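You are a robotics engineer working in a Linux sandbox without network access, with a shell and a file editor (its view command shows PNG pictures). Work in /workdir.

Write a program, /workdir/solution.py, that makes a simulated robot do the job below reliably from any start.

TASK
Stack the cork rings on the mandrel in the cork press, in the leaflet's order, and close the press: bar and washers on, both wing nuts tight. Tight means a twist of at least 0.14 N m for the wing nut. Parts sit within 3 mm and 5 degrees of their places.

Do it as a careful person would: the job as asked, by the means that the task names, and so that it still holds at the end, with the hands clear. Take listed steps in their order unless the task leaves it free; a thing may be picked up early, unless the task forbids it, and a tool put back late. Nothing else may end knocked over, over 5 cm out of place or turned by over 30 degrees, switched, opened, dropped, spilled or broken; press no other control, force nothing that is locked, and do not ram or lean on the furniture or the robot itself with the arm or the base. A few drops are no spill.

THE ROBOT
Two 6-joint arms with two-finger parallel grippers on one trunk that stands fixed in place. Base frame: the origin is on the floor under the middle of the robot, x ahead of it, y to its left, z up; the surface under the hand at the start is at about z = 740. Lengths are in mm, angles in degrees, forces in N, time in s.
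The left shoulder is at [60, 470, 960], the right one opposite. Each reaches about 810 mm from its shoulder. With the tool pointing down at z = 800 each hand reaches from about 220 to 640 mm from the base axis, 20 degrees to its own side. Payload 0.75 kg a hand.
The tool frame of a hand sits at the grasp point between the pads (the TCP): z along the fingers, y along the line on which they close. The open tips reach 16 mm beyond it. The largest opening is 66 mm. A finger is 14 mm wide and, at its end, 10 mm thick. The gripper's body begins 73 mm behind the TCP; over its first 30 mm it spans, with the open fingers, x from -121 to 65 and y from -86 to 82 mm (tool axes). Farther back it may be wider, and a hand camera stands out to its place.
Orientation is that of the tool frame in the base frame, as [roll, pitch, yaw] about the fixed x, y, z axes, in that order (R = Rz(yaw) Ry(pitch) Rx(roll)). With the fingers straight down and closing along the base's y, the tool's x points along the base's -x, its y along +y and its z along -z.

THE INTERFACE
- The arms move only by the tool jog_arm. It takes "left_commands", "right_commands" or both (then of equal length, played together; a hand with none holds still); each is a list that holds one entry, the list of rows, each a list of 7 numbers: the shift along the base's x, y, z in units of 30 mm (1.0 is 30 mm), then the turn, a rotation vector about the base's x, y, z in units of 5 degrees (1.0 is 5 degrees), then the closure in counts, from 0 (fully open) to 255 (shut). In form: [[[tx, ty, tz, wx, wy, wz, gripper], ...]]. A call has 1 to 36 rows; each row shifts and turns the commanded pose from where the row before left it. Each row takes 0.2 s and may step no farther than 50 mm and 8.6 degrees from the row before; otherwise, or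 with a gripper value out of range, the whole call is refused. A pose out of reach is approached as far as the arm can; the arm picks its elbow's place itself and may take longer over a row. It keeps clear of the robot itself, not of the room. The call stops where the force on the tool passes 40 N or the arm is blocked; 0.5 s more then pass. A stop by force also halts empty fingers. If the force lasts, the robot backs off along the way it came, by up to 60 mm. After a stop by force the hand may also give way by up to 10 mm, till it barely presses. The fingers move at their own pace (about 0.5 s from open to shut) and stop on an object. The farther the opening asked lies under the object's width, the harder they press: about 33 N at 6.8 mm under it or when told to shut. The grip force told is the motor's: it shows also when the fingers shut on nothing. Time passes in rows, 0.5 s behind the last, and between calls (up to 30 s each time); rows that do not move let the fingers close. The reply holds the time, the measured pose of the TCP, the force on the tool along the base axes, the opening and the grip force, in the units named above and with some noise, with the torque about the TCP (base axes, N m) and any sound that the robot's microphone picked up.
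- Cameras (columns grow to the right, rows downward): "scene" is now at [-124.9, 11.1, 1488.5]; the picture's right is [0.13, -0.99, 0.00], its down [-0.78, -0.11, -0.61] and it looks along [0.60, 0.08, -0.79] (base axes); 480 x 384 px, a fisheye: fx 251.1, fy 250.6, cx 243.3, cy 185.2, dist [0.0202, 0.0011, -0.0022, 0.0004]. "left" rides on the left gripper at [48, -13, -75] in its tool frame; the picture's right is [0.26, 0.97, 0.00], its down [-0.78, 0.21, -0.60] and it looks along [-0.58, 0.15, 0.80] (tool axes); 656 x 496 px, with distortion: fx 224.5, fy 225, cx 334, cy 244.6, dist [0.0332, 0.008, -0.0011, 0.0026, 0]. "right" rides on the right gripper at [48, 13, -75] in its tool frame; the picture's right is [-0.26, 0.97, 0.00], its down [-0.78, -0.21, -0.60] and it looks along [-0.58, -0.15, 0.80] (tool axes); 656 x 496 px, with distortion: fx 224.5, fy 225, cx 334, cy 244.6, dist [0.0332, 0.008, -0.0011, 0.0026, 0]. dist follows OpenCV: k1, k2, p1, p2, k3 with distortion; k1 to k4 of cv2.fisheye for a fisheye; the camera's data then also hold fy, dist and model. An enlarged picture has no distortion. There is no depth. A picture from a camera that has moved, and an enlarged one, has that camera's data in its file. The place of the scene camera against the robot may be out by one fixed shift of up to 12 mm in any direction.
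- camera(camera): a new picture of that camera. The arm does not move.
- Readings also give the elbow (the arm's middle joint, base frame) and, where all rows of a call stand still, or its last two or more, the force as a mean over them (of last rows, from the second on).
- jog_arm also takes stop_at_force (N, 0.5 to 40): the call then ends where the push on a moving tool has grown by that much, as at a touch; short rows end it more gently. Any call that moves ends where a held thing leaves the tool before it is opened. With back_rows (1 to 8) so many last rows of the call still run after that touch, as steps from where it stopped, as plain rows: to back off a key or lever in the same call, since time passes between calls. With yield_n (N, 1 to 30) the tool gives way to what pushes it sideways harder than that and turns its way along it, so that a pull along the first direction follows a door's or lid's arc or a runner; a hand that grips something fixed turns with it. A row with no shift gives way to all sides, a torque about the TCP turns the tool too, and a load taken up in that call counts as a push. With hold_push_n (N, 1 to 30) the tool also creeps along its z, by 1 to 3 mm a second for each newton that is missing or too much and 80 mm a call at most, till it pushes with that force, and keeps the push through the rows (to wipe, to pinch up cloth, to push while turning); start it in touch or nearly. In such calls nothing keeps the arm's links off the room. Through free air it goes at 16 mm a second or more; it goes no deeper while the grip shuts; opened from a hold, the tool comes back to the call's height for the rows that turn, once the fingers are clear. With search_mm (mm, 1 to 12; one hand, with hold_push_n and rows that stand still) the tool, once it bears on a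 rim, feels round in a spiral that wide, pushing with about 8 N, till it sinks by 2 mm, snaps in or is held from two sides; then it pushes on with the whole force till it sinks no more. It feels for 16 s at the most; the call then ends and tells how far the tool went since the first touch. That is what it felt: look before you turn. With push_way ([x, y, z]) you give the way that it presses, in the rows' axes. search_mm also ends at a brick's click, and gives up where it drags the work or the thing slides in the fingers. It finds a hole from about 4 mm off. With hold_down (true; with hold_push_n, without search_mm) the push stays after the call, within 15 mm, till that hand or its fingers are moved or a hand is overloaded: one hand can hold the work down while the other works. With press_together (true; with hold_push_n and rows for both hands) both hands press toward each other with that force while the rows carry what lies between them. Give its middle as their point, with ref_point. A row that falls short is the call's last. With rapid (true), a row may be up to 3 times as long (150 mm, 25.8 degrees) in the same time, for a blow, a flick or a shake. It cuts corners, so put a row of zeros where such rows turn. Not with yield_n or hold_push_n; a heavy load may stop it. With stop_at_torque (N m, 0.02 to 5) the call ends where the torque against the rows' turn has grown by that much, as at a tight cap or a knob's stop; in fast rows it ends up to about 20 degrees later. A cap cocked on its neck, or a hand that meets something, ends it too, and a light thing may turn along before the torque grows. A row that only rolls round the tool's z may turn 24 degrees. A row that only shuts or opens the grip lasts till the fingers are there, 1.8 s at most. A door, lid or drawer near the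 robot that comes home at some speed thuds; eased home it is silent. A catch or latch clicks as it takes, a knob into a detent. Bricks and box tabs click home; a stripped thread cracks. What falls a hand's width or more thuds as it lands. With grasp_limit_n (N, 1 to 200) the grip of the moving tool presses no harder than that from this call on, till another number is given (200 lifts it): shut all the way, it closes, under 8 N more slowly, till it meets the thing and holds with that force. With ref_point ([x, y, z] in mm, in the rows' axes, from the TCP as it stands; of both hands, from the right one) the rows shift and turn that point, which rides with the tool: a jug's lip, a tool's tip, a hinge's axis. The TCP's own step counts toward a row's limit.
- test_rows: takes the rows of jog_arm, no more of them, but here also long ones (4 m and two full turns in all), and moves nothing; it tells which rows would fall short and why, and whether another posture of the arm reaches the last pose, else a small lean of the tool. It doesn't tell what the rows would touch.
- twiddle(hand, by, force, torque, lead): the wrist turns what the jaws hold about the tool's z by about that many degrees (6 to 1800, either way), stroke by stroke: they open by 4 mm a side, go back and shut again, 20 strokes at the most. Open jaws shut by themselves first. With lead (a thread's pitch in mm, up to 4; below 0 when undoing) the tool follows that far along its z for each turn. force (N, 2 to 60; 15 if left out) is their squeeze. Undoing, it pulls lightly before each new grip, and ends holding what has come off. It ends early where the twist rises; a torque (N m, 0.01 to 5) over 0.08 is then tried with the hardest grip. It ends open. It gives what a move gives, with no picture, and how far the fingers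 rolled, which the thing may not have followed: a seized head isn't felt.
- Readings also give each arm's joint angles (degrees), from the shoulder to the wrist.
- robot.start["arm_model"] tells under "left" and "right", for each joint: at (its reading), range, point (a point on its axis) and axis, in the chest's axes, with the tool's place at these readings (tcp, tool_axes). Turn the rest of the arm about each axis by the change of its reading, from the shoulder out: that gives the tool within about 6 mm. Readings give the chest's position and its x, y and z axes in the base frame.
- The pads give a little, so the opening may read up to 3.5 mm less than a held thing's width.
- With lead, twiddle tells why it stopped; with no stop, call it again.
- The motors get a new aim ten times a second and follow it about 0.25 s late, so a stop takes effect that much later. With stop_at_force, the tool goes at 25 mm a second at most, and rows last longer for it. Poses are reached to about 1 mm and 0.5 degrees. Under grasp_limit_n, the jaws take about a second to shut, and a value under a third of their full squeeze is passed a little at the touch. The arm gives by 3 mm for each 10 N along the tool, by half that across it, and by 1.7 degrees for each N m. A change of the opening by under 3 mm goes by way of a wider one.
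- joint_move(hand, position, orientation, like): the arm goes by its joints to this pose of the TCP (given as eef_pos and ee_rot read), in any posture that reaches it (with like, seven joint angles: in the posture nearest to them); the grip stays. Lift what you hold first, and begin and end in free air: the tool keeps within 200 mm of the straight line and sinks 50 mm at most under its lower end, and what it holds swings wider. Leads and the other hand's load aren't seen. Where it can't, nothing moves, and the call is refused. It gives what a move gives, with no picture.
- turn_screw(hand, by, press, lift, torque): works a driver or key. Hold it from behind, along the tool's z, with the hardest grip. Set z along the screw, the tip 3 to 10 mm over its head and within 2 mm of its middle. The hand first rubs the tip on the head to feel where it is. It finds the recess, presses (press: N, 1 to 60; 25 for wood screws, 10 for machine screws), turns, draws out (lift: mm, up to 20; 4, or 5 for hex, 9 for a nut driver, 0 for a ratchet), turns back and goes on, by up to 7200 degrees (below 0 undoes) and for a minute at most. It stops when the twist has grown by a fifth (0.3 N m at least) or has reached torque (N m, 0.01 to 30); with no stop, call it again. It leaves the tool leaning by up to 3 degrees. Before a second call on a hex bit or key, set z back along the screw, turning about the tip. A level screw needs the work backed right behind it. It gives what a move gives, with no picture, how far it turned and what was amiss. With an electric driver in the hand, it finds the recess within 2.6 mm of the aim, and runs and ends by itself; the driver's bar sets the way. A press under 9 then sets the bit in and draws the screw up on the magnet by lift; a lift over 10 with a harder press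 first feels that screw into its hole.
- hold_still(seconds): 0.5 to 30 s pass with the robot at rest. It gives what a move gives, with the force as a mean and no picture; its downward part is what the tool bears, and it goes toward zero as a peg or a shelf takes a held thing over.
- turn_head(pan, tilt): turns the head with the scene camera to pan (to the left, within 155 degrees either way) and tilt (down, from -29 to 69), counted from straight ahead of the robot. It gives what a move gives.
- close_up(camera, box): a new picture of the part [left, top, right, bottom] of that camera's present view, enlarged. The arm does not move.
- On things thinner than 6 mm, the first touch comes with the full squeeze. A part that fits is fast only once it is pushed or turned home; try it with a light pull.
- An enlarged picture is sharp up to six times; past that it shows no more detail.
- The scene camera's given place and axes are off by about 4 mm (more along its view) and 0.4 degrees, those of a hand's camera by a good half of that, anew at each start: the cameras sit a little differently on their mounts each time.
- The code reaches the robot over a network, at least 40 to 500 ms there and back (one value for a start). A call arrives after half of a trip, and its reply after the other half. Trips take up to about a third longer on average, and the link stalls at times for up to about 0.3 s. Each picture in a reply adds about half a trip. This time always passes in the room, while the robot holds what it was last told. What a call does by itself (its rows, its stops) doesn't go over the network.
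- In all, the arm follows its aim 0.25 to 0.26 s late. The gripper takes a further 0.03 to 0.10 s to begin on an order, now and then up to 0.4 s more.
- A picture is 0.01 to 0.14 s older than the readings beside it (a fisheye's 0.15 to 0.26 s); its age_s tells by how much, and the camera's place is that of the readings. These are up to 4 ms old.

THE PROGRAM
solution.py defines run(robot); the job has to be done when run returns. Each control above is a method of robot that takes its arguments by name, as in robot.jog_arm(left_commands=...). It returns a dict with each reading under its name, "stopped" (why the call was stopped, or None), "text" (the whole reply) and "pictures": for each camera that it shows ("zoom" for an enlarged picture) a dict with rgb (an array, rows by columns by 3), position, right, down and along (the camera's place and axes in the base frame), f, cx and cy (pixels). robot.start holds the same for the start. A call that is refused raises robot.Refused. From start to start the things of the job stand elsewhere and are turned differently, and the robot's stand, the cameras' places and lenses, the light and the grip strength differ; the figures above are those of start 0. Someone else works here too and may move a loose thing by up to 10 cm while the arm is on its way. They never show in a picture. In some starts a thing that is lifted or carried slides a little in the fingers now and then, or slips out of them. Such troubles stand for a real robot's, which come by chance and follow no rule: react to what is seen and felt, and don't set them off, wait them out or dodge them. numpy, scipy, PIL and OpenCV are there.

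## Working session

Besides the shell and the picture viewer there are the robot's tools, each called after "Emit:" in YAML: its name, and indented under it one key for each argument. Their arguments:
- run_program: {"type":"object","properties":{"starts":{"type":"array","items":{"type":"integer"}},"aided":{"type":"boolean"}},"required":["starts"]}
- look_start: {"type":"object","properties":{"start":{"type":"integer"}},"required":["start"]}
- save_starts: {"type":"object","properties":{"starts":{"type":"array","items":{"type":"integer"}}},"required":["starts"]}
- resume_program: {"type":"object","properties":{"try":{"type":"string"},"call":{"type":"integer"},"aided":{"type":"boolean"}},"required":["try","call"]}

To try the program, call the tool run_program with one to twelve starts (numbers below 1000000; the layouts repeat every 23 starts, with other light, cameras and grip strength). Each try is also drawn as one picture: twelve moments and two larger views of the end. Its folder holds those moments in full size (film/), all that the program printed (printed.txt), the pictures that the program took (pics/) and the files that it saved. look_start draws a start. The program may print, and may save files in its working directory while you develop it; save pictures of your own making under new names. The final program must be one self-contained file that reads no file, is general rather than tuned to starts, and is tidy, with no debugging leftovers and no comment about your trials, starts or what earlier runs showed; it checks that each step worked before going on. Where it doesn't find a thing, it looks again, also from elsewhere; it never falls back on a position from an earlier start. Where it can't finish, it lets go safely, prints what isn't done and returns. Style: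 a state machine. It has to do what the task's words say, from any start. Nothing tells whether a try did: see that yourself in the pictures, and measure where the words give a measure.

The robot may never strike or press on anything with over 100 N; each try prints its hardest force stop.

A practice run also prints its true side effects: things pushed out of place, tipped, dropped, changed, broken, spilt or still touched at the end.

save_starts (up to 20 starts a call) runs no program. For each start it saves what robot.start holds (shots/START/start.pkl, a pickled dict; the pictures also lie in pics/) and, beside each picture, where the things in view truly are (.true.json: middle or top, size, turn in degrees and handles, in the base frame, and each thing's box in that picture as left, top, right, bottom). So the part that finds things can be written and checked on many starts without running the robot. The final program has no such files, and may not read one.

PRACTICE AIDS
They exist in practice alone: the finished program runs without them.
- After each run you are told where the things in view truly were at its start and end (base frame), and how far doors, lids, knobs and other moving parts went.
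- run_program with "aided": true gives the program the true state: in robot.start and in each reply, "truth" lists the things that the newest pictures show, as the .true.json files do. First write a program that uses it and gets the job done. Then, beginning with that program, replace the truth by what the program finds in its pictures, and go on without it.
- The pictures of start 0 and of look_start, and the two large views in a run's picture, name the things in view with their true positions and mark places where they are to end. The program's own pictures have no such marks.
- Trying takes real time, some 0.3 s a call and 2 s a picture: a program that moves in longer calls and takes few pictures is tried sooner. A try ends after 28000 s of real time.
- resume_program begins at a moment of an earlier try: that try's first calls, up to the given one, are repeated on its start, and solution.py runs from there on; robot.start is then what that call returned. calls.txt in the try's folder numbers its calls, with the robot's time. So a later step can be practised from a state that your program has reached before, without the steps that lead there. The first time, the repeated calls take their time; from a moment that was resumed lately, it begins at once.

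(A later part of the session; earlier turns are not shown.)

```bash
cd /workdir; cat src/i_job.py
```

```text
# ---------------------------------------------------------------------------------------------
# The job, as a state machine.
# ---------------------------------------------------------------------------------------------

ENTRY = {"mandrel": 7, "bar": 5, "washer": 3.5, "nut": 2, **dict.fromkeys(RINGS, 7)}
IN_PLACE = {"mandrel": 0.35, "bar": 0.5, "washer": 0.45, "nut": 0.35, **dict.fromkeys(RINGS, 0.5)}   # least scores
SQUEEZE = {"washer": 12}   # N; a harder grip makes so thin a part spring out of the fingers
TIGHT = 0.6     # N m as the wrist reads it, which leaves a wide margin for its friction
PATIENCE = 30   # plans and troubles for one step of the job before giving up


class State(Enum):
    SURVEY = auto()      # find the things with the scene camera
    CALIBRATE = auto()   # learn where each hand truly is
    SEARCH = auto()      # look again for missing parts with the scene camera
    SWEEP = auto()       # look for them from the hands
    CHOOSE = auto()      # plan the next move
    SIGHT = auto()       # go to the part and look at it closely
    DRAG = auto()        # draw it to where it can be taken
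    GRASP = auto()       # take it
    LAY = auto()         # lay it down on the table
    HOVER = auto()       # bring it over its rod or hole
    INSERT = auto()      # ease it in
    RELEASE = auto()     # let go of it
    CHECK = auto()       # see that it is in its place
    RECHECK = auto()     # look for it there from elsewhere
    TIGHTEN = auto()     # bring a hand over a wing nut
    STROKE = auto()      # give the nut half a turn
    VERIFY = auto()      # look the closed press over
    RECOVER = auto()     # get clear after a step went wrong
    FINISH = auto()      # let go and clear the hands
    END = auto()


# Where to go on after a trouble in a state, if not by choosing anew.
RESUME = {State.SURVEY: State.SURVEY, State.CALIBRATE: State.CALIBRATE, State.SEARCH: State.SEARCH,
          State.INSERT: State.RECHECK, State.RELEASE: State.RECHECK, State.CHECK: State.RECHECK,
          State.RECHECK: State.RECHECK, State.TIGHTEN: State.TIGHTEN, State.STROKE: State.TIGHTEN,
          State.VERIFY: State.VERIFY}


class Trouble(Exception):
    """A step didn't work; then is the state in which to go on, if not the usual one."""

    def __init__(self, complaint, then=None):
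        super().__init__(complaint)
        self.then = then


def require(condition, complaint, then=None):
    if not condition:
        raise Trouble(complaint, then)


@dataclass
class Winding:
    """How far the work on one wing nut has got."""
    nut: Thing
    seated: float   # the height at which it will bear on its washer
    turned: float = 0
    tight: bool = False

    @property
    def gap(self):
        return self.nut.place[2] - self.seated


class Job:
    def __init__(self, robot):
        self.robot = robot
        self.arms = [Arm(robot, side) for side in SIDES]
        self.arm = self.arms[0]                      # the one at work
        self.bench = self.vantage = None             # vantage is the scene camera's corrected pose
        self.move = self.part = None                 # the move in hand, and its part as last seen
        self.seat = self.turn = self.mouth = None    # the seat as the hand sees it
        self.misses = self.level = 0                 # failed tries at the seat, and how much higher they felt it
        self.hints, self.dropped = [], False         # where missing parts may be, and whether one has fallen
        self.windings, self.stance = [], None        # the nut in work comes first; the hand's axes over it
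        self.complaint = self.resume = None
        self.efforts, self.done = 0, False

    def run(self):
        state = State.SURVEY
        while state is not State.END:
            log('STATE', state.name)
            try:
                state = getattr(self, state.name.lower())()
            except (Trouble, self.robot.Refused, ValueError, cv2.error) as error:
                log('TROUBLE', error if isinstance(error, Trouble) else traceback.format_exc())
                self.complaint = error
                if state is not State.RECOVER:
                    self.resume = getattr(error, "then", None) or RESUME.get(state, State.CHOOSE)
                state = State.END if state is State.FINISH else State.RECOVER
            save(self, state)
        print("The press is stacked and closed." if self.done else f"Not done: {self.undone()} ({self.complaint}).")

    def undone(self):
        return ", ".join((*ORDER[len(self.bench.placed) if self.bench else 0:], "tightening the wing nuts"))

    def persevere(self):
        self.efforts += 1
        require(self.efforts <= PATIENCE, self.complaint or "it takes too many moves")

    # Looking ------------------------------------------------------------------------------------

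    @staticmethod
    def parking(arm):
        return frame([230, 440 * SIDES[arm.side], 1090], pointing(0, 0))

    def park(self, *arms):
        for arm in arms:
            if arm.off(self.parking(arm)) > 50:
                busy, self.arm = self.arm, arm
                arm.travel(self.parking(arm), self.bench.obstacles())
                require(arm.off(self.parking(arm)) < 50, "the hand couldn't get clear")
                self.arm = busy

    def go(self, arm, pose):
        """Bring one hand to a pose, with the other out of its way."""
        self.park(*(other for other in self.arms if other is not arm))
        self.arm = arm
        require(arm.travel(pose, self.bench.obstacles()), "the hand couldn't get there")

    def handiest(self, plan):
        """The arm for which a plan comes cheapest, and that plan; the one at work is preferred."""
        options = [(cost + 0.5 * (arm is not self.arm), (arm, way)) for arm in self.arms for cost, way in [plan(arm)]]
        return cheapest(options)[1] or (None, None)

    def look_at(self, point, distance):
        """Bring a hand to where it sees that point; tells whether one could."""
        arm, pose = self.handiest(lambda arm: plan_look(arm, point, distance, self.bench.obstacles()))
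        if arm:
            self.go(arm, pose)
            arm.grip(WIDEST)
        return arm is not None

    def register(self, landmarks=None):
        """Correct the hand's calibration by a wide picture: (view, the motion that the picture still asks for)."""
        arm, bench = self.arm, self.bench
        landmarks = landmarks or [t for t in bench.fixtures + bench.loose
                                  if t.kind in FIXTURES[:3] or t.kind in RINGS and t.tilt < 4]
        view = arm.look()
        log('register', arm.pose[:3, 3])
        motion = arm.calibration.register(view, arm.q, landmarks, solids_of(bench.things))
        log('      ->', arm.pose[:3, 3], motion is not None)
        return view, np.eye(4) if motion is None else motion, motion is not None

    def overview(self):
        """A plan of the table from close-ups of the scene camera."""
        boxes = [[u, v, u + 84, v + 84] for v in (105, 182) for u in range(36, 345, 77)]
        return make_plan([View.of(self.robot.close_up(camera="scene", box=box)["pictures"]["zoom"]) for box in boxes])

    def survey(self):
        for arm in self.arms:
            arm.swing_to(solve(arm.side, self.parking(arm)))
        self.robot.turn_head(pan=(0, 14, -14)[self.efforts % 3], tilt=48)
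        survey = Survey(self.overview())
        fixtures = survey.fixtures()
        require(fixtures and fixtures[0].kind == "press" and (len(fixtures) == len(FIXTURES) or self.efforts > 2),
                "the press or its boards weren't found")
        self.bench = Bench(survey.outline, fixtures, survey.parts(fixtures, ORDER))
        self.vantage, self.hints = survey.plan.pose, survey.doubts
        log('loose', [(t.kind, *np.round(t.place).tolist(), round(t.tilt), round(float(t.score), 2)) for t in self.bench.loose], 'missing', self.bench.missing)
        return State.CALIBRATE

    def calibrate(self):
        x, y, _ = self.bench.press.place
        for arm in self.arms:
            sign, seen = SIDES[arm.side], 0
            for dx, dy, z, azimuth, tilt, roll in ((-170, 170, 1030, 0, 0, 0), (-120, 230, 1010, -55, 20, 10),
                                                   (-190, 60, 1010, 25, 15, -25), (-120, 200, 1000, -20, 40, 0)):
                place = [max(x + dx, 280), sign * np.clip(sign * y + dy, 0, 450), z]
                self.go(arm, frame(place, pointing(sign * azimuth, tilt) @ rot_z(sign * roll)))
                arm.mounted = arm.mounted or arm.find_fingers()
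                seen += self.register()[2]
            require(arm.mounted and seen > 1, "a hand's camera recognises too little")
        return State.SWEEP if self.bench.missing else State.CHOOSE

    def search(self):
        bench = self.bench
        self.park(*self.arms)
        plan = self.overview()
        plan.pose = self.vantage
        survey = Survey(plan, bench.phantoms)
        bench.fixtures = [survey.revisit(thing, solids_of(bench.things, thing)) for thing in bench.fixtures]
        found = survey.parts(bench.fixtures + bench.placed, ORDER[len(bench.placed):], self.dropped)
        bench.update(found)
        self.hints += survey.doubts
        log('found', [(t.kind, *np.round(t.place).tolist(), round(t.tilt), round(float(t.score), 2)) for t in found], 'missing', bench.missing)
        shot(survey.plan, found + bench.fixtures[:3], 'search')
        return State.SWEEP if bench.missing else State.CHOOSE

    def sweep(self):
        bench, obstacles = self.bench, self.bench.obstacles()
        points = bench.likely_places(self.hints)
        self.hints = []
        while points and bench.missing:
            point = points.pop(0)
            if self.look_at(point, 170):
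                self.register()
                view = self.arm.look([point], 130)
                survey = Survey(make_plan([view]), bench.phantoms, bench.outline, bench.things)
                found = survey.parts(bench.things, bench.missing, self.dropped)
                for part in found:
                    bench.note(part)
                log('swept', point, [(t.kind, *np.round(t.place).tolist(), round(t.tilt), round(float(t.score), 2)) for t in found])
                shot(view, found, 'sweep')
                points = [point for point in points if not view.shows(point, 25, obstacles.solids)]
        if not bench.candidates:
            self.efforts += PATIENCE // 3
            raise Trouble(f"the {bench.kind} wasn't found", State.SEARCH)
        return State.CHOOSE

    # Fetching -----------------------------------------------------------------------------------

    def choose(self):
        bench = self.bench
        self.persevere()
        if len(bench.placed) == len(ORDER):
            seated = bench.placed[-3].place[2] + (HEIGHT["washer"] + HEIGHT["nut"]) / 2
            self.windings = [Winding(nut, seated) for nut in bench.placed[:-3:-1]]
            return State.TIGHTEN
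        if not bench.candidates:
            return State.SEARCH
        self.move, self.misses, self.level = bench.next_move(self.arms, self.arm), 0, 0
        if not self.move:
            raise self.doubt()
        log('MOVE', self.move.arm.side, self.move.part.kind, self.move.part.place, self.move.part.tilt, *((self.move.hold.tilt, self.move.hold.aside, self.move.hold.width, self.move.opening, self.move.skew, 'to', self.move.seat.pose[:3, 3]) if isinstance(self.move, Carry) else ('DRAG', self.move.shift)))
        return State.SIGHT

    def doubt(self):
        """None of the parts can be taken as they are thought to lie, so they are looked at anew."""
        bench, parts = self.bench, self.bench.candidates
        self.efforts += PATIENCE // 10
        bench.failures["doubt"] += 1
        if bench.failures["doubt"] > 2:
            bench.phantoms += parts
        if bench.failures["doubt"] % 2:
            bench.loose, self.hints = [part for part in bench.loose if part not in parts], [p.place for p in parts]
        return Trouble(f"there is no way to take the {bench.kind}", State.SEARCH if bench.candidates else State.SWEEP)

    def sight(self):
        bench, move = self.bench, self.move
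        arm, expected = move.arm, move.part
        bench.failures[move.key] += 1
        arm.grip(move.opening)
        self.go(arm, approach(expected.kind, move.tool(expected)))
        self.register()
        bench.forget(expected)
        self.part = part = sight(arm, expected, 12, solids_of(bench.things))
        if part.score < SURE[part.kind]:
            bench.phantoms.append(expected)
            bench.failures[move.key] -= 0.7
            self.hints = [expected.place]
            raise Trouble(f"the {part.kind} isn't where it was seen", State.SEARCH)
        noted, change = bench.note(part), difference(part.pose, expected.pose)
        if (np.linalg.norm(change[:3]) > 6 or np.linalg.norm(change[3:]) > 9
                or isinstance(move, Carry) and move.room(noted, bench.obstacles(noted)) < 0):
            bench.failures[move.key] -= 0.7
            raise Trouble(f"the {part.kind} lies otherwise than it seemed")
        return State.GRASP if isinstance(move, Carry) else State.DRAG

    def drag(self):
        arm, bench, move, part = self.arm, self.bench, self.move, self.close_in()
        tool, point = move.tool(part), move.point
        arm.settle(shifted(tool, 4 * UP), point, 0.7, 1.5)
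        for press in (0, 5):
            miss = apply(arm.pose, point) - apply(tool, point)
            if arm.bearing < arm.FREE:
                arm.sink(np.r_[-miss * [miss[2] > 2, miss[2] > 2, miss[2] > 0], 0, 0, 0], point, press)
        miss = apply(arm.pose, point) - apply(tool, point)
        log('hooked', miss, arm.bearing, point, move.aside)
        shot(arm.look([part.place], 40), [part], 'hooked')
        require(np.hypot(*miss[:2]) < 5 and miss[2] < 2.5, f"the fingers didn't come down on the {part.kind}")
        arm.rub(move.end(arm.pose))
        moved = bench.flat(part.kind, apply(arm.pose, point) - move.aside)
        log('dragged', apply(arm.pose, point) - part.place, arm.bearing)
        bench.forget(self.part)
        arm.glide(shifted(arm.pose, 35 * UP))
        arm.grip(FORK_OPEN)
        self.find_again(moved)
        return State.CHOOSE

    def find_again(self, expected):
        """Note where a part has come to lie."""
        part = sight(self.arm, expected, 15, solids_of(self.bench.things))
        self.hints = [expected.place]
        require(part.score > SURE[part.kind], f"the {part.kind} has gone astray", State.SEARCH)
        self.bench.note(part)

    def close_in(self):
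        """Bring the fingers close to the part; gives the part as it is seen from there."""
        arm, part = self.arm, self.part
        require(arm.glide(approach(part.kind, self.move.tool(part), 0.25)), "the hand met something")
        closer = sight(arm, part, 3, solids_of(self.bench.others(part)))
        alike = angle_between(closer.pose[:3, 2], part.pose[:3, 2]) < 8
        return closer if alike and closer.score > SURE[part.kind] else part

    def grasp(self):
        arm, bench, move, part = self.arm, self.bench, self.move, self.close_in()
        tool = move.tool(part)
        if move.grounded:
            arm.settle(shifted(tool, 2 * UP), PAD, 0.8, 2)
            arm.set_down(tool, PAD, firmly=True)
        else:
            arm.settle(tool, PAD, 1.2, 1.0)
        miss = difference(arm.pose @ frame(PAD), tool @ frame(PAD))
        log('at part', miss, arm.bearing)
        require(np.hypot(*miss[:2]) < 3.5 and abs(miss[2]) < 3.5 and np.linalg.norm(miss[3:]) < 5 and not arm.stopped,
                f"the fingers didn't get round the {part.kind}")
        pose = inverse(arm.pose) @ tool @ inverse(move.grip)
        pose[1, 3] = 0
        arm.grip(0, SQUEEZE.get(part.kind, UNLIMITED))
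        arm.load, arm.width = Thing(part.kind, pose), move.hold.width
        if move.grounded:
            arm.relax()
        log('gripped', arm.opening)
        if arm.holding:
            arm.glide(shifted(arm.pose, (45 if part.kind == "mandrel" else 25) * UP), 6)
        if not arm.holding:
            arm.load = None
            arm.grip(move.opening)
            raise Trouble(f"the {part.kind} wasn't gripped")
        bench.forget(self.part)
        return State.HOVER if move.seat.depth else State.LAY

    def laying(self):
        """The hand's and the part's pose for laying it down: on a free spot or, failing that, where it lay."""
        arm, move, obstacles = self.arm, self.move, self.bench.obstacles()
        kind, planned = arm.load.kind, [] if move.seat.depth else [move.seat]
        for spot in planned + self.bench.spots(kind, arm, move.hold in SHIFTING)[:300]:
            grip = laid(kind, inverse(arm.load.pose), spot)
            turn = plan_place(arm, move.hold, grip, spot, obstacles)[1]
            if turn is not None:
                self.bench.failures[move.key] -= 0.8 * (spot in planned)
                return spot.at(0, turn) @ grip, spot.at(0, turn)
        require(kind != "mandrel", "there is nowhere to lay the mandrel")
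        return move.tool(self.part), self.part.pose

    def lay(self):
        arm, kind = self.arm, self.arm.load.kind
        self.examine()
        tool, pose = self.laying()
        self.go(arm, shifted(tool, 30 * UP))
        self.register()
        arm.glide(shifted(tool, 6 * UP))
        arm.set_down(tool, PAD)
        log('laid', difference(arm.pose, tool), arm.bearing)
        require(arm.holding, f"the {kind} slipped")
        arm.relax()
        self.let_go()
        arm.glide(approach(kind, arm.pose))
        self.find_again(Thing(kind, pose))
        return State.CHOOSE

    def examine(self, *also):
        """Take a close-up of the held part, and of these points too, and learn from it how the part is held."""
        arm = self.arm
        require(arm.holding, f"the {arm.load.kind} slipped")
        view = arm.look([underside(arm.held), *also], EXTENT[arm.load.kind] + 4)
        inspect(arm, view)
        shot(view, [arm.held], 'held')
        return view

    def let_go(self):
        self.arm.load = None
        self.arm.grip(released(self.arm.width), self.arm.squeeze)

    # Fitting ------------------------------------------------------------------------------------

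    def hover(self):
        arm, bench, seat = self.arm, self.bench, self.move.seat
        kind, grip = arm.load.kind, inverse(arm.load.pose)
        self.turn = plan_place(arm, self.move.hold, grip, seat, bench.obstacles())[1]
        tilt = heading(-grip[2, [2, 0]])
        if self.turn is None or kind != "mandrel" and not (-15 < tilt < 63 and abs(grip[2, 1]) < 0.3):
            return State.LAY
        pose = seat.at(seat.depth + HOVER, self.turn) @ grip
        asides = [pose @ frame([0, y * SIDES[arm.side], 0]) for y in (35, -55) if kind == "bar"]
        asides += [pose @ frame([-14, 0, 0])] * (kind in RINGS and tilt < 9)   # lest the part hide what it is to meet
        self.go(arm, next((aside for aside in asides if effort(arm.side, arm.calibration.joints(aside)) < 3), pose))
        require(arm.holding, f"the {kind} slipped")
        view, motion, _ = self.register([bench.press])
        shot(view, [Thing("press", motion @ bench.press.pose)], 'wide') if kind not in RINGS else 0
        self.seat = seat.moved(motion)
        self.mouth = underside(Thing(kind, self.seat.at(seat.depth + self.level)))
        if kind == "bar":
            inspect(arm, view)
            shot(view, [arm.held], 'held')
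        else:
            self.mouth = find_mouth(self.examine(self.mouth), kind, self.mouth)
        require(angle_between(inverse(arm.load.pose)[:3, 2], grip[:3, 2]) < 10, f"the {kind} has turned in the fingers")
        return State.INSERT

    def insert(self):
        arm, kind, seat = self.arm, self.arm.load.kind, self.seat
        push = min(arm.FREE + 1.5 * self.misses, 8) if kind in RINGS else 8
        entered = enter(arm, self.mouth, seat.at(0, self.turn)[:3, :3], ENTRY[kind], push)
        require(arm.holding, f"the {kind} slipped")
        if kind == "nut":
            require(start_thread(arm), "the nut didn't take the thread")
            return State.RELEASE
        if kind == "mandrel" and not entered:
            learn_from_touch(arm, self.mouth)
        elif kind in RINGS or not entered:
            felt = 0 if entered else underside(arm.held)[2] - self.mouth[2]
            self.level = np.clip(self.level + 0.6 * felt, -2, 2)
            self.examine(self.mouth)
            entered = entered and arm.held.tilt < 14 and span(underside(arm.held), self.mouth) < 7
        require(entered, f"the {kind} didn't go on")
        if kind == "washer":   # it may drop the rest of the way, for a push would tip the bar
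            return State.RELEASE
        grip = inverse(arm.load.pose)
        height = descent(arm.side, self.move.hold, grip, self.move.seat, self.turn, self.bench.obstacles())[1]
        height = seat.depth - ENTRY[kind] - 5 if height is None and kind in RINGS else height or 0
        arm.glide(seat.at(height, self.turn) @ grip, 8, touch=True)
        log('down', height, arm.held.place - seat.pose[:3, 3], arm.bearing)
        for _ in range(3):
            offset = arm.held.place - seat.at(height)[:3, 3]
            high = offset[2] > 1.5 and height == 0 and arm.bearing < arm.PRESSING
            if high or np.hypot(*offset[:2]) > 1.2 and kind in RINGS:
                arm.sink(np.r_[-offset, 0, 0, 0], underside(arm.load), 2 * high)
                log('home', arm.held.place - seat.pose[:3, 3], arm.bearing)
        require(kind != "bar" or offset[2] < 8, "the bar doesn't go down over the mandrel")
        return State.RELEASE

    def release(self):
        arm, kind = self.arm, self.bench.kind
        arm.relax()
        self.let_go()
        self.bench.unsure = [self.fitted(self.move.seat)]
        if kind in RINGS:
            away = shifted(arm.pose, max(self.mouth[2] + 28 - arm.pose[2, 3], 20) * UP)
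        else:
            away = backed(arm.pose, 70 if kind == "mandrel" else 35)
        require(arm.glide(away, 12), "the hand met something")
        return State.CHECK

    def fitted(self, seat):
        """The part in hand as it stands when it is on that seat; a nut has only just taken its thread."""
        return Thing(self.bench.kind, seat.at(seat.depth * (self.bench.kind == "nut"), self.turn))

    def confirm(self, seat):
        """Count the part as placed if the hand sees it on that seat."""
        bench, part = self.bench, self.fitted(seat)
        found = sight_fitted(self.arm, part, solids_of(bench.fixtures + bench.placed))
        if found.score < IN_PLACE[part.kind] or abs(found.place[2] - part.place[2]) > 5 + ROCKING.get(part.kind, 0):
            return False
        log('PLACED', part.kind, len(bench.placed) + 1, found.score, difference(found.pose, part.pose))
        bench.placed.append(self.fitted(self.move.seat))
        bench.failures.clear()
        bench.unsure, self.efforts, self.dropped = [], 0, False
        return True

    def check(self):
        return State.CHOOSE if self.confirm(self.seat) else State.RECHECK

    def recheck(self):
        bench, seat = self.bench, self.move.seat
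        part = self.fitted(seat)
        bench.unsure = [part]
        point = underside(part) + min(HEIGHT[part.kind], 40) * UP
        for distance in (60, 110):
            if self.look_at(point, distance) and self.confirm(seat.moved(self.register([bench.press])[1])):
                return State.CHOOSE
        bench.unsure, self.hints, self.dropped = [], [part.place], True
        raise Trouble(f"the {part.kind} isn't in its place", State.SEARCH)

    # Closing ------------------------------------------------------------------------------------

    def tighten(self):
        self.persevere()
        nut = self.windings[0].nut
        arm, self.stance = self.handiest(lambda arm: plan_fork(arm, nut, self.bench.obstacles()))
        require(arm, "no hand can turn the nut")
        arm.grip(FORK_OPEN)
        self.go(arm, shifted(fork_pose(nut, self.stance), 35 * UP))
        arm.anchor()
        self.register([self.bench.press])
        return State.STROKE

    def stroke(self):
        arm, (work, other) = self.arm, self.windings
        nut = sight_fitted(arm, work.nut, ())
        if nut.score < 0.3:
            work.tight = False
            self.misses += 1
            if self.misses > 2:
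                self.lose(work.nut)
            raise Trouble("the nut isn't seen on its stud")
        work.nut, self.misses = nut, 0
        contact = straddle(arm, nut, self.stance)
        require(contact is not None, "the fingers didn't get astride the nut")
        if work.gap > 0.2 and work.turned < 1560 and arm.roll(STROKE_END - arm.q[5], stop_at_torque=0.15):
            twist = 0
        else:
            if arm.stopped:
                arm.roll(-25, 8)
                arm.anchor()
            twist = wind(arm, max(contact, arm.q[5] + 20), TIGHT)
        turned = max(arm.q[5] - contact, 0)
        work.turned += turned
        work.tight = twist >= TIGHT
        other.tight = other.tight and turned < 30
        log('STROKE', work.nut.place[1], 'gap', work.gap, 'turned', turned, work.turned, 'twist', twist)
        arm.roll(-12, 6)
        arm.grip(FORK_OPEN)
        require(not arm.stopped and work.turned < 4000, "the nut doesn't get tight")
        if not work.tight and (other.tight or work.gap > 1.2 or work.turned < other.turned + 270):
            return State.STROKE
        arm.glide(shifted(arm.pose, 35 * UP))
        self.windings.reverse()
        return State.VERIFY if work.tight and other.tight else State.TIGHTEN

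    def lose(self, nut):
        """A nut has come off its stud, so it is to be found and put on again."""
        bench = self.bench
        bench.placed = bench.placed[:-2] + [max(bench.placed[-2:], key=lambda thing: span(thing.place, nut.place))]
        self.hints, self.dropped = [nut.place], True
        raise Trouble("a nut has come off its stud", State.SEARCH)

    def verify(self):
        bench = self.bench
        bar = next(part for part in bench.placed if part.kind == "bar")
        require(self.look_at(bar.place, 90), "no hand can look at the bar")
        motion = self.register([bench.press])[1]
        found = sight_fitted(self.arm, Thing("bar", motion @ bar.pose), solids_of(bench.fixtures))
        offset = difference(found.pose, motion @ bar.pose)
        log('VERIFY', found.score, offset, [w.gap for w in self.windings])
        self.done = (found.score > 0.4 and abs(offset[2]) < 4.5 and found.tilt < 5
                     and all(work.gap < 4.5 for work in self.windings))
        self.complaint = "the bar or a nut isn't down in its place"
        return State.FINISH

    # Troubles -----------------------------------------------------------------------------------

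    def recover(self):
        arm, slipped = self.arm, self.arm.load and not self.arm.holding
        self.efforts += 1
        if self.efforts > PATIENCE + 4:
            return State.FINISH
        lowest = underside(arm.held) if arm.holding else apply(arm.pose, TIP * UP)
        if slipped:
            self.hints, self.dropped = [arm.held.place], True
            self.let_go()
        elif self.resume is State.TIGHTEN:
            arm.grip(FORK_OPEN)
        if lowest[2] < 975:
            on_rod = self.mouth is not None and span(lowest, self.mouth) < 30
            arm.glide(shifted(arm.pose, max(25, on_rod and self.mouth[2] + 12 - lowest[2]) * UP), 8)
        if arm.load:
            self.misses += 1
            tries = 10 if arm.load.kind == "mandrel" else 5
            again = self.move.seat.depth and self.misses % tries and self.efforts < PATIENCE
            return State.HOVER if again else State.LAY
        if self.efforts > PATIENCE:
            return State.FINISH
        return State.SEARCH if slipped and self.resume is State.CHOOSE else self.resume

    def finish(self):
        arm = self.arm
        if arm.holding:
            arm.glide(shifted(arm.pose, (TABLE - arm.pose[2, 3]) * UP), 4, stop_at_force=12)
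            self.let_go()
            arm.glide(shifted(arm.pose, 50 * UP))
        if self.bench:
            self.park(arm, *self.arms)
        return State.END
```

```bash
cd /workdir; cat src/h_hand.py; cat dev/lg.sh dev/l.sh
```

```text
# ---------------------------------------------------------------------------------------------
# Close work, guided by the hand's own camera.
# ---------------------------------------------------------------------------------------------

PAD = np.array([3.5, 0, 14.0])   # the middle between the fingertips
HOVER = 18
EXTENT = {"mandrel": 22, "bar": 85, "nut": 22, "washer": 15, **dict.fromkeys(RINGS, 20)}
SURE = {**dict.fromkeys(EXTENT, 0.42), "nut": 0.33}   # the score from which a close-up counts as showing a part
ROCKING = {"washer": 5}   # how far the loose bar may lift or lower a part that lies on its end


def underside(thing):
    return apply(thing.pose, -HEIGHT[thing.kind] / 2 * UP)


def sight(arm, part, reach, solids):
    """What a close-up shows of a part that is expected within reach mm."""
    if part.kind == "mandrel" and part.tilt < 20:
        view = arm.look([part.place - 65 * UP], EXTENT[part.kind] + reach)
        found = best_match(view, "stand", [frame(part.place)], reach, [4, 4, 1, 0.2, 0.2, 0], ())[1]
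    elif part.kind == "mandrel":
        view = arm.look([underside(part), part.place], 10 + reach)
        found = best_match(view, "mandrel", [part.pose], reach, [4, 4, 1, 1, 1, 2], solids)[1]
        found = rested(found, view.eye, solids, 3, 3)
    else:
        view = arm.look([part.place], EXTENT[part.kind] + reach)
        found = best_match(view, part.kind, [part.pose], reach, [4, 4, 2, 3, 3, 6], solids)[1]
        if found.score < SURE[part.kind] + 0.15 and part.kind != "bar":
            other = recognise(view, part.kind, part.place, reach + 4, solids)
            found = other if other.score > found.score + 0.05 else found
    pose = found.pose
    if part.kind not in ("bar", "nut"):
        pose = frame(found.place, swing(part.pose[:3, 2], found.pose[:3, 2]) @ part.pose[:3, :3])
    log('sight', part.kind, found.score, difference(pose, part.pose), found.place, found.tilt)
    shot(view, [found], 'sight')
    return Thing(part.kind, pose, found.score)


def inspect(arm, view):
    """Refit the part in the fingers to a picture from the hand."""
    held, blinds = arm.held, fingers(arm.pose, arm.opening, False)
    view.blinds, pad = blinds, arm.pose @ frame(PAD)

    def turned(x):
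        return pad @ nudged(np.eye(4), x) @ inverse(pad) @ held.pose

    if held.kind == "mandrel":
        def place(x):
            return [turned(np.r_[0, x[1], 0, x[2:], 0]) @ frame((x[0] + slid) * UP)]

        best = Thing(held.kind, held.pose, -1)
        for slid in (0, -3, 3, -6, -9, 6, -12, -15):
            fit = snap([(view, held.shape)], place, [2, 0.4, 1, 0.3], (14, 9, 6, 4, 3, 2))
            best = max(best, Thing(held.kind, place(fit.x)[0], fit.score), key=lambda thing: thing.score)
            if best.score > 0.8:
                break
    else:
        sigma = [2, 2, 2, 4, 4, 3]
        best = best_match(view, held.kind, [held.pose], 4, sigma, ())[1]
        if best.score < 0.55:
            guesses = [turned([0, 0, 0, 0, pivot, 0]) for pivot in range(-48, 49, 8)]
            best = max(best, best_match(view, held.kind, guesses, 8, sigma, ())[1], key=lambda thing: thing.score)
    log('inspect', best.score, difference(inverse(arm.pose) @ best.pose, arm.load.pose), arm.opening)
    if best.score > 0.3:
        arm.load = Thing(held.kind, inverse(arm.pose) @ best.pose, best.score)
    view.blinds = blinds + arm.held.solids
    return best.score > 0.3


def find_mouth(view, kind, expected):
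    """The hole, or the top of the rod or stud, that a part of this kind has to meet."""
    if kind == "mandrel":
        shape, reach, sigma = SHAPES["hole"], 3, [0.3, 0.3, 0.3, 0, 0, 0]
    elif kind in RINGS:
        shape, reach, sigma = SHAPES["rod top"], 7, [2, 2, 0.05, 1, 1, 0]
    else:
        shape, reach, sigma = SHAPES["stud top"], 2, [1, 1, 0.05, 0.1, 0.1, 0]
    pose = frame(view.hit(view.project(slide(view, shape, frame(expected), reach)[1][:3, 3]), expected[2]))
    fit, pose = fit_pose([view], shape, pose, sigma, (6, 4, 3, 2))
    log('mouth', fit.score, fit.count, pose[:3, 3] - expected)
    return pose[:3, 3] if fit.score > 0.3 and span(pose[:3, 3], expected) < 8 else expected


def enter(arm, mouth, axes, depth, push):
    """Ease the held part's underside down through the mouth by depth mm; tells whether it went in."""
    foot, stalled = underside(arm.load), 0
    arc = arm.fall(foot) / -arm.fall(foot)[2]
    arm.glide(frame(mouth - 7 * arc + HEIGHT[arm.load.kind] / 2 * UP, axes) @ inverse(arm.load.pose), 6)
    log('  near', underside(arm.held) - mouth, arm.bearing)
    for step in range(12):
        offset = underside(arm.held) - mouth
        height, miss = offset[2], np.linalg.norm(offset + offset[2] * arc)
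        if height < -depth or not arm.holding or arm.stopped or stalled > 18 or arm.bearing > (push if stalled else 8):
            break
        if height < -1.5:
            aim = max(height - 6, -depth - 4) * UP
        elif height > 5.5 or height > 2 and miss > 0.8 and step < 4:
            aim = -3 * arc
        else:
            aim = (4 - min(height, 0)) * arc
        arm.sink(np.r_[aim - offset, rotvec(axes @ arm.held.pose[:3, :3].T)], foot)
        reached = (underside(arm.held) - mouth)[2]
        stalled = max(stalled + reached - aim[2] - (height - reached), 0) if reached < 2 else 0
        log('  sink', aim[2], '->', underside(arm.held) - mouth, 'miss', (underside(arm.held) - mouth + reached * arc)[:2], arm.bearing, stalled)
    return arm.holding and (underside(arm.held) - mouth)[2] < -depth


def learn_from_touch(arm, mouth):
    """The mandrel's foot rests beside its hole, so a picture tells just where it is in the hand."""
    view = arm.look([mouth], 22)
    if inspect(arm, view):
        foot = view.hit(view.project(underside(arm.held)), mouth[2])
        log('touch', foot - underside(arm.held), foot - mouth)
        shot(view, [arm.held], 'touch')
        if 1.2 < span(foot, mouth) < 15:
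            foot, old, axis = apply(inverse(arm.pose), foot), underside(arm.load), arm.load.pose[:3, 2]
            new = unit(old + axis * ((PAD - old) @ axis) - foot)
            arm.load = Thing("mandrel", frame(foot + HEIGHT["mandrel"] / 2 * new,
                                              swing(axis, new) @ arm.load.pose[:3, :3]))


def start_thread(arm):
    """Turn the held nut a little on its stud; tells whether it then withstands a light pull."""
    foot = underside(arm.load)
    for _ in range(3):
        arm.sink(np.array([0, 0, -1.0, 0, 0, -11]), foot)
    height = underside(arm.held)[2]
    lift = np.eye(6)[1] * (arm.slack[1] + 2.4)
    arm.follow([arm.q - share * lift + np.eye(6)[1] * arm.slack[1] for share in (0.5, 1)], touch=True)
    rise = underside(arm.held)[2] - height
    log('pull', rise, arm.bearing, arm.slack)
    return arm.holding and rise < 4.5


def sight_fitted(arm, part, solids):
    """What a close-up shows of a part in the press; a nut may be turned any way."""
    if part.kind == "nut":
        view = arm.look([part.place], 30)
        guesses = [part.pose @ frame(axes=rot_z(yaw)) for yaw in range(0, 180, 10)]
        found = best_match(view, "nut", guesses, 4, [2, 2, 2, 2, 2, 8], (), 6)[1]
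    else:
        view = arm.look([underside(part) + HOLE_DEPTH * (part.kind == "mandrel") * UP], EXTENT[part.kind] + 15)
        rocking = ROCKING.get(part.kind, 0)
        guesses = [shifted(part.pose, z * UP) for z in sorted({0, -rocking, rocking})]
        found = best_match(view, part.kind, guesses, 5, [2, 2, 2, 2 + rocking, 2, 3], solids)[1]
    log('fitted', part.kind, found.score, found.place - part.place, found.place[2], found.tilt, wrap(heading(found.pose[:3, 0]), 180))
    shot(view, [found], 'fitted')
    return found


# ---------------------------------------------------------------------------------------------
# Turning a wing nut: the half-open fingers stand astride its wings, like a fork, and the wrist rolls.
# ---------------------------------------------------------------------------------------------

FORK_SHUT, FORK_OPEN = 20, 46   # the fingers' openings astride the wings and clear of them
BACKLASH = 44                   # how far the fork rolls before it meets the wings
STROKE_END = 120                # the wrist's roll at the end of a stroke


def fork_pose(nut, axes, roll=0):
    """The tool's pose with the fingertips on either side of the nut's wings."""
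    return frame(nut.place + 2.5 * UP, axes @ rot_z(roll)) @ frame(-TIP * UP)


def plan_fork(arm, nut, obstacles):
    """The best axes for this arm's hand to turn the nut with: (cost, axes)."""
    def crowding(_, axes):
        return max(body_cost(obstacles.body_room(arm.side, fork_pose(nut, axes, roll))) for roll in range(-90, 121, 30))

    stances = [((tilt / 20) ** 2, pointing(heading(nut.place - shoulder(arm.side)), tilt)) for tilt in range(0, 36, 3)]
    return best_posture(arm, [(price, backed(fork_pose(nut, axes), 15), axes) for price, axes in stances], crowding)


def straddle(arm, nut, axes):
    """Set the fork astride the nut's wings; gives the wrist's roll at which it will meet them, or None."""
    def along_wings():
        return arm.q[5] + heading(nut.pose[:3, 0] @ arm.pose[:3, :3])

    def miss():
        return apply(arm.pose, TIP * UP) - apply(fork_pose(nut, axes), TIP * UP)

    wings = wrap(along_wings() + 30, 180) - 30
    arm.roll(max(wings, -100) - arm.q[5])
    if np.hypot(*miss()[:2]) > 1.8 or abs(miss()[2]) > 2.5:
        arm.settle(fork_pose(nut, axes, heading(arm.pose[:3, 0] @ axes)), TIP * UP, 0.8, 1.2)
        arm.relax()
    log('fork', wings, arm.q, miss(), arm.bearing)
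    if np.linalg.norm(miss()) > 5 or arm.stopped or not arm.grip(FORK_SHUT) or arm.opening > FORK_SHUT + 3:
        return None
    return wings + BACKLASH


def wind(arm, contact, most):
    """Roll the fork on from before its contact, step by step, till the twist is that great; gives the twist."""
    arm.roll(contact - 12 - arm.q[5], 12)
    twist = 0
    while arm.q[5] < STROKE_END and twist < most:
        step = 2 if twist > 0.36 else 4 if twist > 0.13 or arm.q[5] < contact + 14 else 12
        if not arm.roll(step, 4):
            break
        twist = -arm.torque @ arm.pose[:3, 2]
        log('  twist', arm.q[5], twist, wrap(solve(arm.side, arm.aim) - arm.q)[5], arm.opening)
    return twist


#!/bin/bash
# usage: lg.sh runprefix  -> brief
for d in /workdir/runs/$1*; do echo "== $d"; grep -E "TROUBLE|Traceback|Error|END |TURNED| ! " $d/log.txt | grep -v "taken.: ..}" | cut -c1-${2:-170} | head -${3:-14}; done
#!/bin/bash
# usage: l.sh run from to [width]
awk -v a=$2 -v b=$3 '{n=substr($1,2)+0; if ($1 !~ /^\[[0-9]+$/) {if (p) print; next}; p=(n>=a && n<=b); if (p) print}' /workdir/runs/$1/log.txt | grep -v "{'stops so far\|{'taken'\|register \|    -> \|STATE " | sed -E 's/ +/ /g; s/\[ /[/g; s/ \]/]/g; s/^\[([0-9]+) [0-9]+s\]/\1/; s/the force on the tool passed.*/FORCE/' | cut -c1-${4:-170}
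```

```bash
cd /workdir; cat src/f_arm.py
```

```text
# ---------------------------------------------------------------------------------------------
# One arm: its body, its motions and its camera.
# ---------------------------------------------------------------------------------------------

WIDEST, TIP = 66.0, 16.0
UNLIMITED = 200   # the limit on the grip that lifts any limit


def block(xs, ys, zs):
    return Shape(1).box(xs, ys, zs, drawn=False).solids[0]


def finger_shape(side):
    """A finger in the tool's axes, with the inner edge of its tip at y = 0."""
    def section(back):
        xs, ys = (-1.5 - 0.357 * back, 8.5 + 0.193 * back), (0.101 * back - 0.1, min(1.6 + 0.451 * back, 26))
        return np.array([(xs[i], side * ys[k], TIP - back) for i, k in ((0, 0), (1, 0), (1, 1), (0, 1))])

    tip, near, pocket = section(0), section(22), np.array([2.25, side * 1.7, -1.74])
    shape = Shape(1.0).draw(segment(tip[0], tip[1], 0.8), *(segment(tip[k], near[k], 1) for k in range(3)),
                            *(segment(pocket, pocket + 0.6 * (near[k] - tip[k]), 1.3) for k in range(2)))
    shape.solids.append(Solid(np.concatenate([tip, section(54), section(72), section(72) - 17 * UP])))
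    return shape


FINGERS = {side: finger_shape(side) for side in (-1, 1)}
# The pads make a fingertip blunter to the touch than it looks.
PAD_X, PAD_THICKNESS = (-6.0, 8.3), 8.4
PADDED = {side: Solid([*shape.solids[0].corners, *((x, side * PAD_THICKNESS, TIP) for x in PAD_X), (PAD_X[0], 0, TIP)])
          for side, shape in FINGERS.items()}
HAND_BODY = [block((-35, 30), (-84, 84), (-105, -73)), block((28, 65), (-30, 30), (-100, -73)),
             block((-121, -35), (-32, 32), (-160, -97)), block((-40, 35), (-45, 45), (-225, -105))]
FOREARM_BODY = block((-30, 30), (-35, 35), (0, FOREARM))


def fingers(tool, opening, padded=True):
    return [(PADDED[side] if padded else shape.solids[0]).at(tool @ frame([0, side * opening / 2, 0]))
            for side, shape in FINGERS.items()]


class Obstacles:
    """Solids to be kept clear of."""

    def __init__(self, solids):
        self.solids = solids
        self.low, self.high = (np.array([getattr(s, end) for s in self.solids]).reshape(-1, 3)
                               for end in ("low", "high"))

    def distance(self, solid, enough, heeded=True):
        """The solid's distance from the nearest of those heeded, up to enough."""
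        near = (np.maximum(self.low - solid.high, solid.low - self.high) < enough).all(1) & heeded
        return min([enough, *(solid.gap(self.solids[k]) for k in np.flatnonzero(near))])

    def gap(self, solid, enough, floor=True):
        """The solid's distance from them and the table, up to enough; without floor, all under it is ignored."""
        above = solid.low[2] - TABLE
        return min(above if floor or above < -1 else enough,
                   self.distance(solid, enough, floor | (self.high[:, 2] > solid.low[2] + 1)))

    def finger_room(self, tool, opening, enough=20, floor=True):
        return min(self.gap(solid, enough, floor) for solid in fingers(tool, opening))

    def body_room(self, side, tool, enough=25):
        forearm = FOREARM_BODY.at(links(side, solve(side, tool))[1])
        return min(self.gap(solid, enough) for solid in (forearm, *(solid.at(tool) for solid in HAND_BODY)))

    def room(self, side, tool, opening, enough):
        return self.finger_room(tool, opening, enough), self.body_room(side, tool, enough)


# The robot's platform, and the other arm when it is parked.
OWN_BODY = {side: Obstacles([block((-200, 190), (-700, 700), (600, 835)),
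                             block((-60, 170), (-350 * sign, -560 * sign), (835, 1300)),
                             block((-100, 360), (-350 * sign, -560 * sign), (1060, 1450))])
            for side, sign in SIDES.items()}


def cramped(side, q, least=6):
    """Whether the arm would come so near to the robot's own body that it refuses to move."""
    _, fore, tool = links(side, q)
    body = (FOREARM_BODY.at(fore), *(solid.at(tool) for solid in HAND_BODY), *fingers(tool, WIDEST))
    return any(OWN_BODY[side].distance(solid, least) < least for solid in body)


def effort(side, q):
    """What a posture costs; infinite if the arm can't take it."""
    cost = strain(q)
    return np.inf if cost < np.inf and cramped(side, q) else cost


class Arm:
    """Moves one hand to true poses. The joints stick, so their slack is tracked and taken up."""

    SLACK = np.array([0.12, 0.95, 0.4, 0.1, 0.13, 0.13])
    SAG = np.array([2.5, 5, 6, 6, 5, 6])   # the most that a free joint rests off its command
    FREE, PRESSING = 5, 7                  # the most bearing in free air, and the least that is sure to be a touch

    def __init__(self, robot, side):
        self.robot, self.side = robot, side
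        self.read(robot.start)
        self.lens = View.of(robot.start["pictures"][side])
        self.calibration = Calibration(side, inverse(forward(side, self.q)) @ self.lens.pose)
        self.aim = forward(side, self.q)   # the commanded pose
        self.exact = False                 # whether that is known exactly
        self.slack, self.sag = np.zeros(6), np.zeros(6)
        self.closure, self.squeeze = 0, UNLIMITED
        self.mounted = False               # whether the camera's place on the hand is known
        self.load, self.width = None, 0    # the thing in the fingers, in the tool's frame, and its width there

    def read(self, reply):
        self.angles = reply[f"{self.side}_joint angles"]
        self.q = np.array(self.angles, float)[[0, 1, 3, 4, 5, 6]]
        self.q[[0, 3, 5]] *= -SIDES[self.side]
        self.opening = reply[f"{self.side}_opening"]
        self.force = np.array(reply.get(f"{self.side}_mean force", reply[f"{self.side}_wrist_force"]))
        self.torque = np.array(reply[f"{self.side}_ft_torque"])
        self.stopped = reply.get("stopped")

    @property
    def pose(self):
        return self.calibration.tool(self.q)

    @property
    def held(self):
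        """The thing in the fingers, in the base frame."""
        return Thing(self.load.kind, self.pose @ self.load.pose)

    @property
    def holding(self):
        return self.load is not None and max(self.width - 4, 0.8) < self.opening < self.width + 1.5

    @property
    def bearing(self):
        """The downward push that the shoulder's motor gives, its friction included, in N."""
        upper, _, tool = links(self.side, self.q)
        arm = (tool[:3, 3] - upper[:3, 3]) / 1000
        return -(np.cross(arm, self.force) + self.torque) @ upper[:3, 1] / np.hypot(*arm[:2])

    def jog(self, steps, **options):
        """Play steps (shift in mm, turn in degrees) of the commanded pose; tells whether all were played."""
        rows = [[*map(float, np.divide(step, [30, 30, 30, 5, 5, 5])), self.closure] for step in steps]
        for lot in np.array_split(np.arange(len(rows)), -(-len(rows) // 36)):
            self.read(self.robot.jog_arm(**{f"{self.side}_commands": [[rows[k] for k in lot]]}, **options))
            if self.stopped:
                self.aim, self.slack, self.exact = forward(self.side, self.q), np.zeros(6), False
                return False
            for k in lot:
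                self.aim = nudged(self.aim, steps[k])
        return True

    def anchor(self):
        """In free air, command the aim outright: from then on it is known exactly, until a stop."""
        angles = Rotation.from_matrix(self.aim[:3, :3]).as_euler("xyz", degrees=True)
        self.read(self.robot.joint_move(hand=self.side, position=self.aim[:3, 3].tolist(),
                                        orientation=angles.tolist(), like=list(self.angles)))
        self.exact = not self.stopped

    def relax(self):
        """Bring the commands to the middle of the joints' slack, where the arm doesn't creep."""
        middle = forward(self.side, solve(self.side, self.aim) - self.slack)
        self.jog([difference(middle, self.aim)])
        self.slack = np.zeros(6)

    def roll(self, angle, pace=23, **options):
        """Turn the last joint alone, by about pace degrees a row."""
        count = int(abs(angle) / pace) + 1
        return self.jog([np.r_[0, 0, 0, self.aim[:3, 2] * angle / count]] * count, **options)

    def follow(self, postures, rest=2, touch=False, **options):
        """Go through these postures, one to a row, each joint's command leading it by its slack.

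        With touch the shoulder keeps what it has fallen behind, and so presses a little harder each time.
        """
        start, lead, aim, steps = self.q, self.slack, self.aim, []
        lag = wrap(solve(self.side, aim) - start - lead)
        sag = np.clip(lag, -self.SAG, self.SAG)
        self.exact = self.exact and np.array_equal(sag, lag)
        if self.exact and not touch:
            self.sag = sag
        low, high = -self.SLACK, self.SLACK.copy()
        if touch:
            high[1] = max(high[1], lead[1])
        for before, posture in zip([start, *postures], postures):
            lead = np.clip(lead + 25 * (posture - before), low, high)
            last, aim = aim, forward(self.side, posture + sag + lead)
            step = difference(aim, last)
            parts = int(max(np.linalg.norm(step[:3]) / 48, np.linalg.norm(step[3:]) / 8.4)) + 1
            steps += [step / parts] * parts
        done = self.jog(steps + [np.zeros(6)] * rest, **options)
        if done:
            behind = lead + postures[-1] - self.q
            moved = np.abs(self.q - start) > 0.25
            self.slack = behind if touch else np.where(moved, lead, np.clip(behind, -self.SLACK, self.SLACK))
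            record(self, start, postures, lead, touch)
        return done

    @staticmethod
    def eased(count):
        share = np.arange(1, count + 1) / count
        return 0.3 * share + 0.7 * share * share * (3 - 2 * share)

    def swing_to(self, q, pace=30):
        """Go straight in joint space, by about pace mm a row."""
        way = difference(forward(self.side, q), forward(self.side, self.q))
        length = max(np.linalg.norm(way[:3]), 5 * np.linalg.norm(way[3:]), 3 * np.abs(q - self.q).max())
        return self.follow([self.q + share * (q - self.q) for share in self.eased(int(length / pace) + 2)])

    def line(self, pose, pace, eased=True):
        """The postures on the straight way to a true tool pose, about pace mm apart."""
        start = forward(self.side, self.q)
        way = difference(forward(self.side, self.calibration.joints(pose)), start)
        count = int(max(np.linalg.norm(way[:3]), 3 * np.linalg.norm(way[3:])) / pace) + 1
        shares = self.eased(count) if eased else np.arange(1, count + 1) / count
        return [solve(self.side, nudged(start, share * way)) for share in shares]

    def glide(self, pose, pace=8, **options):
        return self.follow(self.line(pose, pace, not options), **options)

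    def rub(self, pose):
        """Go straight to a true tool pose, pressing down lightly all the way."""
        return self.follow([q + np.eye(6)[1] for q in (self.q, *self.line(pose, 4, False))])

    def levers(self, point, rise):
        """The joint changes for a unit nudge of a point of the hand, sparing the sticky joints."""
        def travel(q):
            return difference(forward(self.side, q) @ frame(point), forward(self.side, self.q) @ frame(point))

        yaw = 8 if self.load and self.load.kind == "bar" else 1
        weights = np.array([10, 10, 10 * rise, 1, 1, yaw])[:, None]
        free = [0, 1, 3, 4, 5] if rise else [0, 3, 4, 5]
        slope = jacobian(travel, self.q, np.full(6, 0.01))[1][:, free] * weights
        change = np.zeros((6, 6))
        change[free] = np.linalg.solve(slope.T @ slope + 0.3 * np.eye(len(free)), (slope * weights).T)
        return change

    def fall(self, point):
        """How a point of the hand moves for each degree that the shoulder alone lowers it."""
        return apply(self.calibration.tool(self.q + np.eye(6)[1]), point) - apply(self.pose, point)

    def sink(self, nudge, point, press=0):
        """Nudge a point of the hand softly downward, wrist first; the shoulder then presses so many mm farther."""
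        change = self.levers(point, True) @ nudge
        down = np.eye(6)[1] * max(change[1] - press / self.fall(point)[2], 0)
        change[1] = 0
        return self.follow([self.q + change + share * down for share in np.linspace(0, 1, int(down[1] / 0.25) + 2)],
                           touch=True)

    def set_down(self, pose, point, firmly=False):
        """From just above, bring a point of the hand down on what lies under its place in that pose."""
        softness = 4.5 * (span(pose[:3, 3], shoulder(self.side)) / 600) ** 2
        self.sink(np.r_[apply(pose, point) - apply(self.pose, point), 0, 0, 0], point, 2.5 + softness)
        for _ in range(4 * firmly):
            miss = apply(pose, point) - apply(self.pose, point)
            log('   down', -miss, self.bearing)
            if self.bearing > self.PRESSING or self.stopped or miss[2] > 4:
                break
            self.sink(np.r_[miss[:2], 0, 0, 0, 0], point, (self.PRESSING + 2 - self.bearing) * softness / 2.5)

    def settle(self, pose, point=(0, 0, 0), level=0.5, height=1.0, tries=8):
        """Bring the hand to a true pose, with that point of it to within level and height mm, unless it touches."""
        for _ in range(tries):
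            miss = difference(pose @ frame(point), self.pose @ frame(point))
            if np.linalg.norm(miss[:3]) > 4 or np.linalg.norm(miss[3:]) > 1.6:
                done = self.glide(pose, 5)
            elif np.hypot(*miss[:2]) > level or abs(miss[2]) > height:
                done = self.follow([self.q + self.levers(point, abs(miss[2]) > 0.6 * height) @ miss])
            else:
                return True
            if not done or self.bearing > self.PRESSING:
                return False
        return np.linalg.norm(miss[:3]) < 2 * (level + height)

    def grip(self, opening, squeeze=UNLIMITED):
        """Set the fingers' opening; 0 shuts them on whatever is between them, with that force at most."""
        options = {"grasp_limit_n": squeeze} if squeeze != self.squeeze else {}
        self.closure, self.squeeze = int(round(255 * np.clip(1 - opening / WIDEST, 0, 1))), squeeze
        return self.jog([np.zeros(6)] * (4 if squeeze == UNLIMITED else 8), **options)

    def clear_way(self, a, b, ends, obstacles, margin):
        """Whether the hand and its load keep clear from posture a to b; near the ends, less room will do."""
        length = 8 * np.abs(b - a)[:3].max() + 3 * np.abs(b - a)[3:].max()
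        for share in np.linspace(0, 1, int(length / min(15, 2 * margin)) + 2):
            q = a + share * (b - a)
            tool = self.calibration.tool(q)
            need = min(margin, 0.25 * min(np.linalg.norm(tool[:3, 3] - end) for end in ends) - 2)
            load = Thing(self.load.kind, tool @ self.load.pose).solids if self.load else []
            if (min(*obstacles.room(self.side, tool, self.opening, margin),
                    *(obstacles.gap(solid, margin) for solid in load)) < need
                    or cramped(self.side, q, min(need + 2, 8))):
                return False
        return True

    def raised(self, q, z, drawn_in=0):
        """A posture like q with the tool at least at the height z, drawn in as far as that takes."""
        tool = forward(self.side, q)
        inward = unit((shoulder(self.side) - tool[:3, 3]) * [1, 1, 0])
        for back in range(drawn_in, 300, 20):
            above = solve(self.side, shifted(tool, max(z - tool[2, 3], 0) * UP + back * inward))
            if above[2] > JOINT_LOW[2] + 5:
                break
        if np.abs(above - q)[[3, 5]].max() > 60:
            above[[3, 5]] = q[[3, 5]]
        return np.clip(above, JOINT_LOW, JOINT_HIGH)

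    def lifts(self, q):
        """Ways from a posture up into free air: none, straight up, or first to one side."""
        ways = [[self.raised(q, z, back)] for z in (830, 900, 990, 1060, 1130) for back in (0, 100)]
        for way, step in product(range(0, 360, 30), ([35, 0, 10], [90, 0, 40])):
            aside = solve(self.side, shifted(forward(self.side, q), rot_z(way) @ step))
            if strain(aside, 2) < np.inf and np.abs(aside - q).max() < 45:
                ways.append([aside, self.raised(aside, 1020)])
        return [[]] + ways

    def route(self, goal, obstacles):
        """The shortest of a few ways up, over and down to the goal posture that keeps clear."""
        ends = [self.calibration.tool(q)[:3, 3] for q in (self.q, goal)]

        @cache
        def clear(a, b, margin):
            return self.clear_way(np.array(a), np.array(b), ends, obstacles, margin)

        def length(way):
            return np.linalg.norm(np.diff(way, axis=0) * [1, 1, 1, 0.4, 0.4, 0.3], axis=1).sum() + 5 * len(way)

        ways = sorted(([self.q, *up, *down[::-1], goal] for up, down in product(self.lifts(self.q), self.lifts(goal))),
                      key=length)
        for margin in (25, 12, 5):
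            for way in ways:
                legs = [(tuple(a), tuple(b)) for a, b in zip(way, way[1:])]
                if all(clear(*leg, margin) for leg in (legs[-1], *legs)):
                    return way[1:]
        return None

    def travel(self, pose, obstacles):
        """Go to a true tool pose through free air, halting shortly before it; tells whether the hand got there."""
        if not self.exact:
            self.aim = forward(self.side, np.clip(self.q + self.sag + self.slack, JOINT_LOW, JOINT_HIGH))
            with suppress(self.robot.Refused):
                self.anchor()
            log('anchored', self.exact, self.sag)
        way = self.route(self.calibration.joints(pose), obstacles)
        if way is None:
            return False
        before = [self.q, *way][-2]
        if np.abs(way[-1] - before).max() > 25:
            way.insert(-1, 0.2 * before + 0.8 * way[-1])
        there = (all(self.swing_to(q, 22 if self.load else 30) for q in way)
                 and (self.off(pose) < 4 or self.off(pose) < 45 and self.glide(pose) and self.off(pose) < 10))
        self.exact = self.exact and there
        return there

    def off(self, pose):
        return np.linalg.norm(pose[:3, 3] - self.pose[:3, 3])

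    def look(self, points=None, border=0):
        """A picture from the hand: wide, or enlarged to hold these points and border mm round them."""
        self.lens.pose = self.calibration.camera(self.q)
        if points is None:
            view = View.of(self.robot.camera(camera=self.side)["pictures"][self.side])
        else:
            pixels, size = self.lens.project(points), np.array(self.lens.rgb.shape[1::-1])
            extent = np.ptp(pixels, axis=0) + 2 * border * self.lens.scale(np.mean(points, 0))
            half = size / 2 * np.clip((extent / size).max(), 1 / 5, 0.8)
            middle = np.clip((pixels.min(0) + pixels.max(0)) / 2, half, size - half)
            box = [int(round(value)) for value in (*(middle - half), *(middle + half))]
            view = View.of(self.robot.close_up(camera=self.side, box=box)["pictures"]["zoom"])
        view.pose = self.lens.pose
        view.blinds = fingers(self.pose, self.opening, False)
        if self.load and points is None:
            view.blinds += self.held.solids
        return view

    def find_fingers(self):
        """Learn how the camera sits on the hand from how it sees the fingertips."""
        items, offsets = [], []
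        for opening in (26, WIDEST):
            self.grip(opening)
            view = self.look(apply(self.pose, [[0, -opening / 2, 0], [0, opening / 2, 0]]), 22)
            view.pose, view.blinds = self.calibration.mount, []
            items += [(view, shape) for shape in FINGERS.values()]
            offsets += [frame([0, side * self.opening / 2, 0]) for side in FINGERS]
        return self.calibration.register_mount(items, offsets)
```

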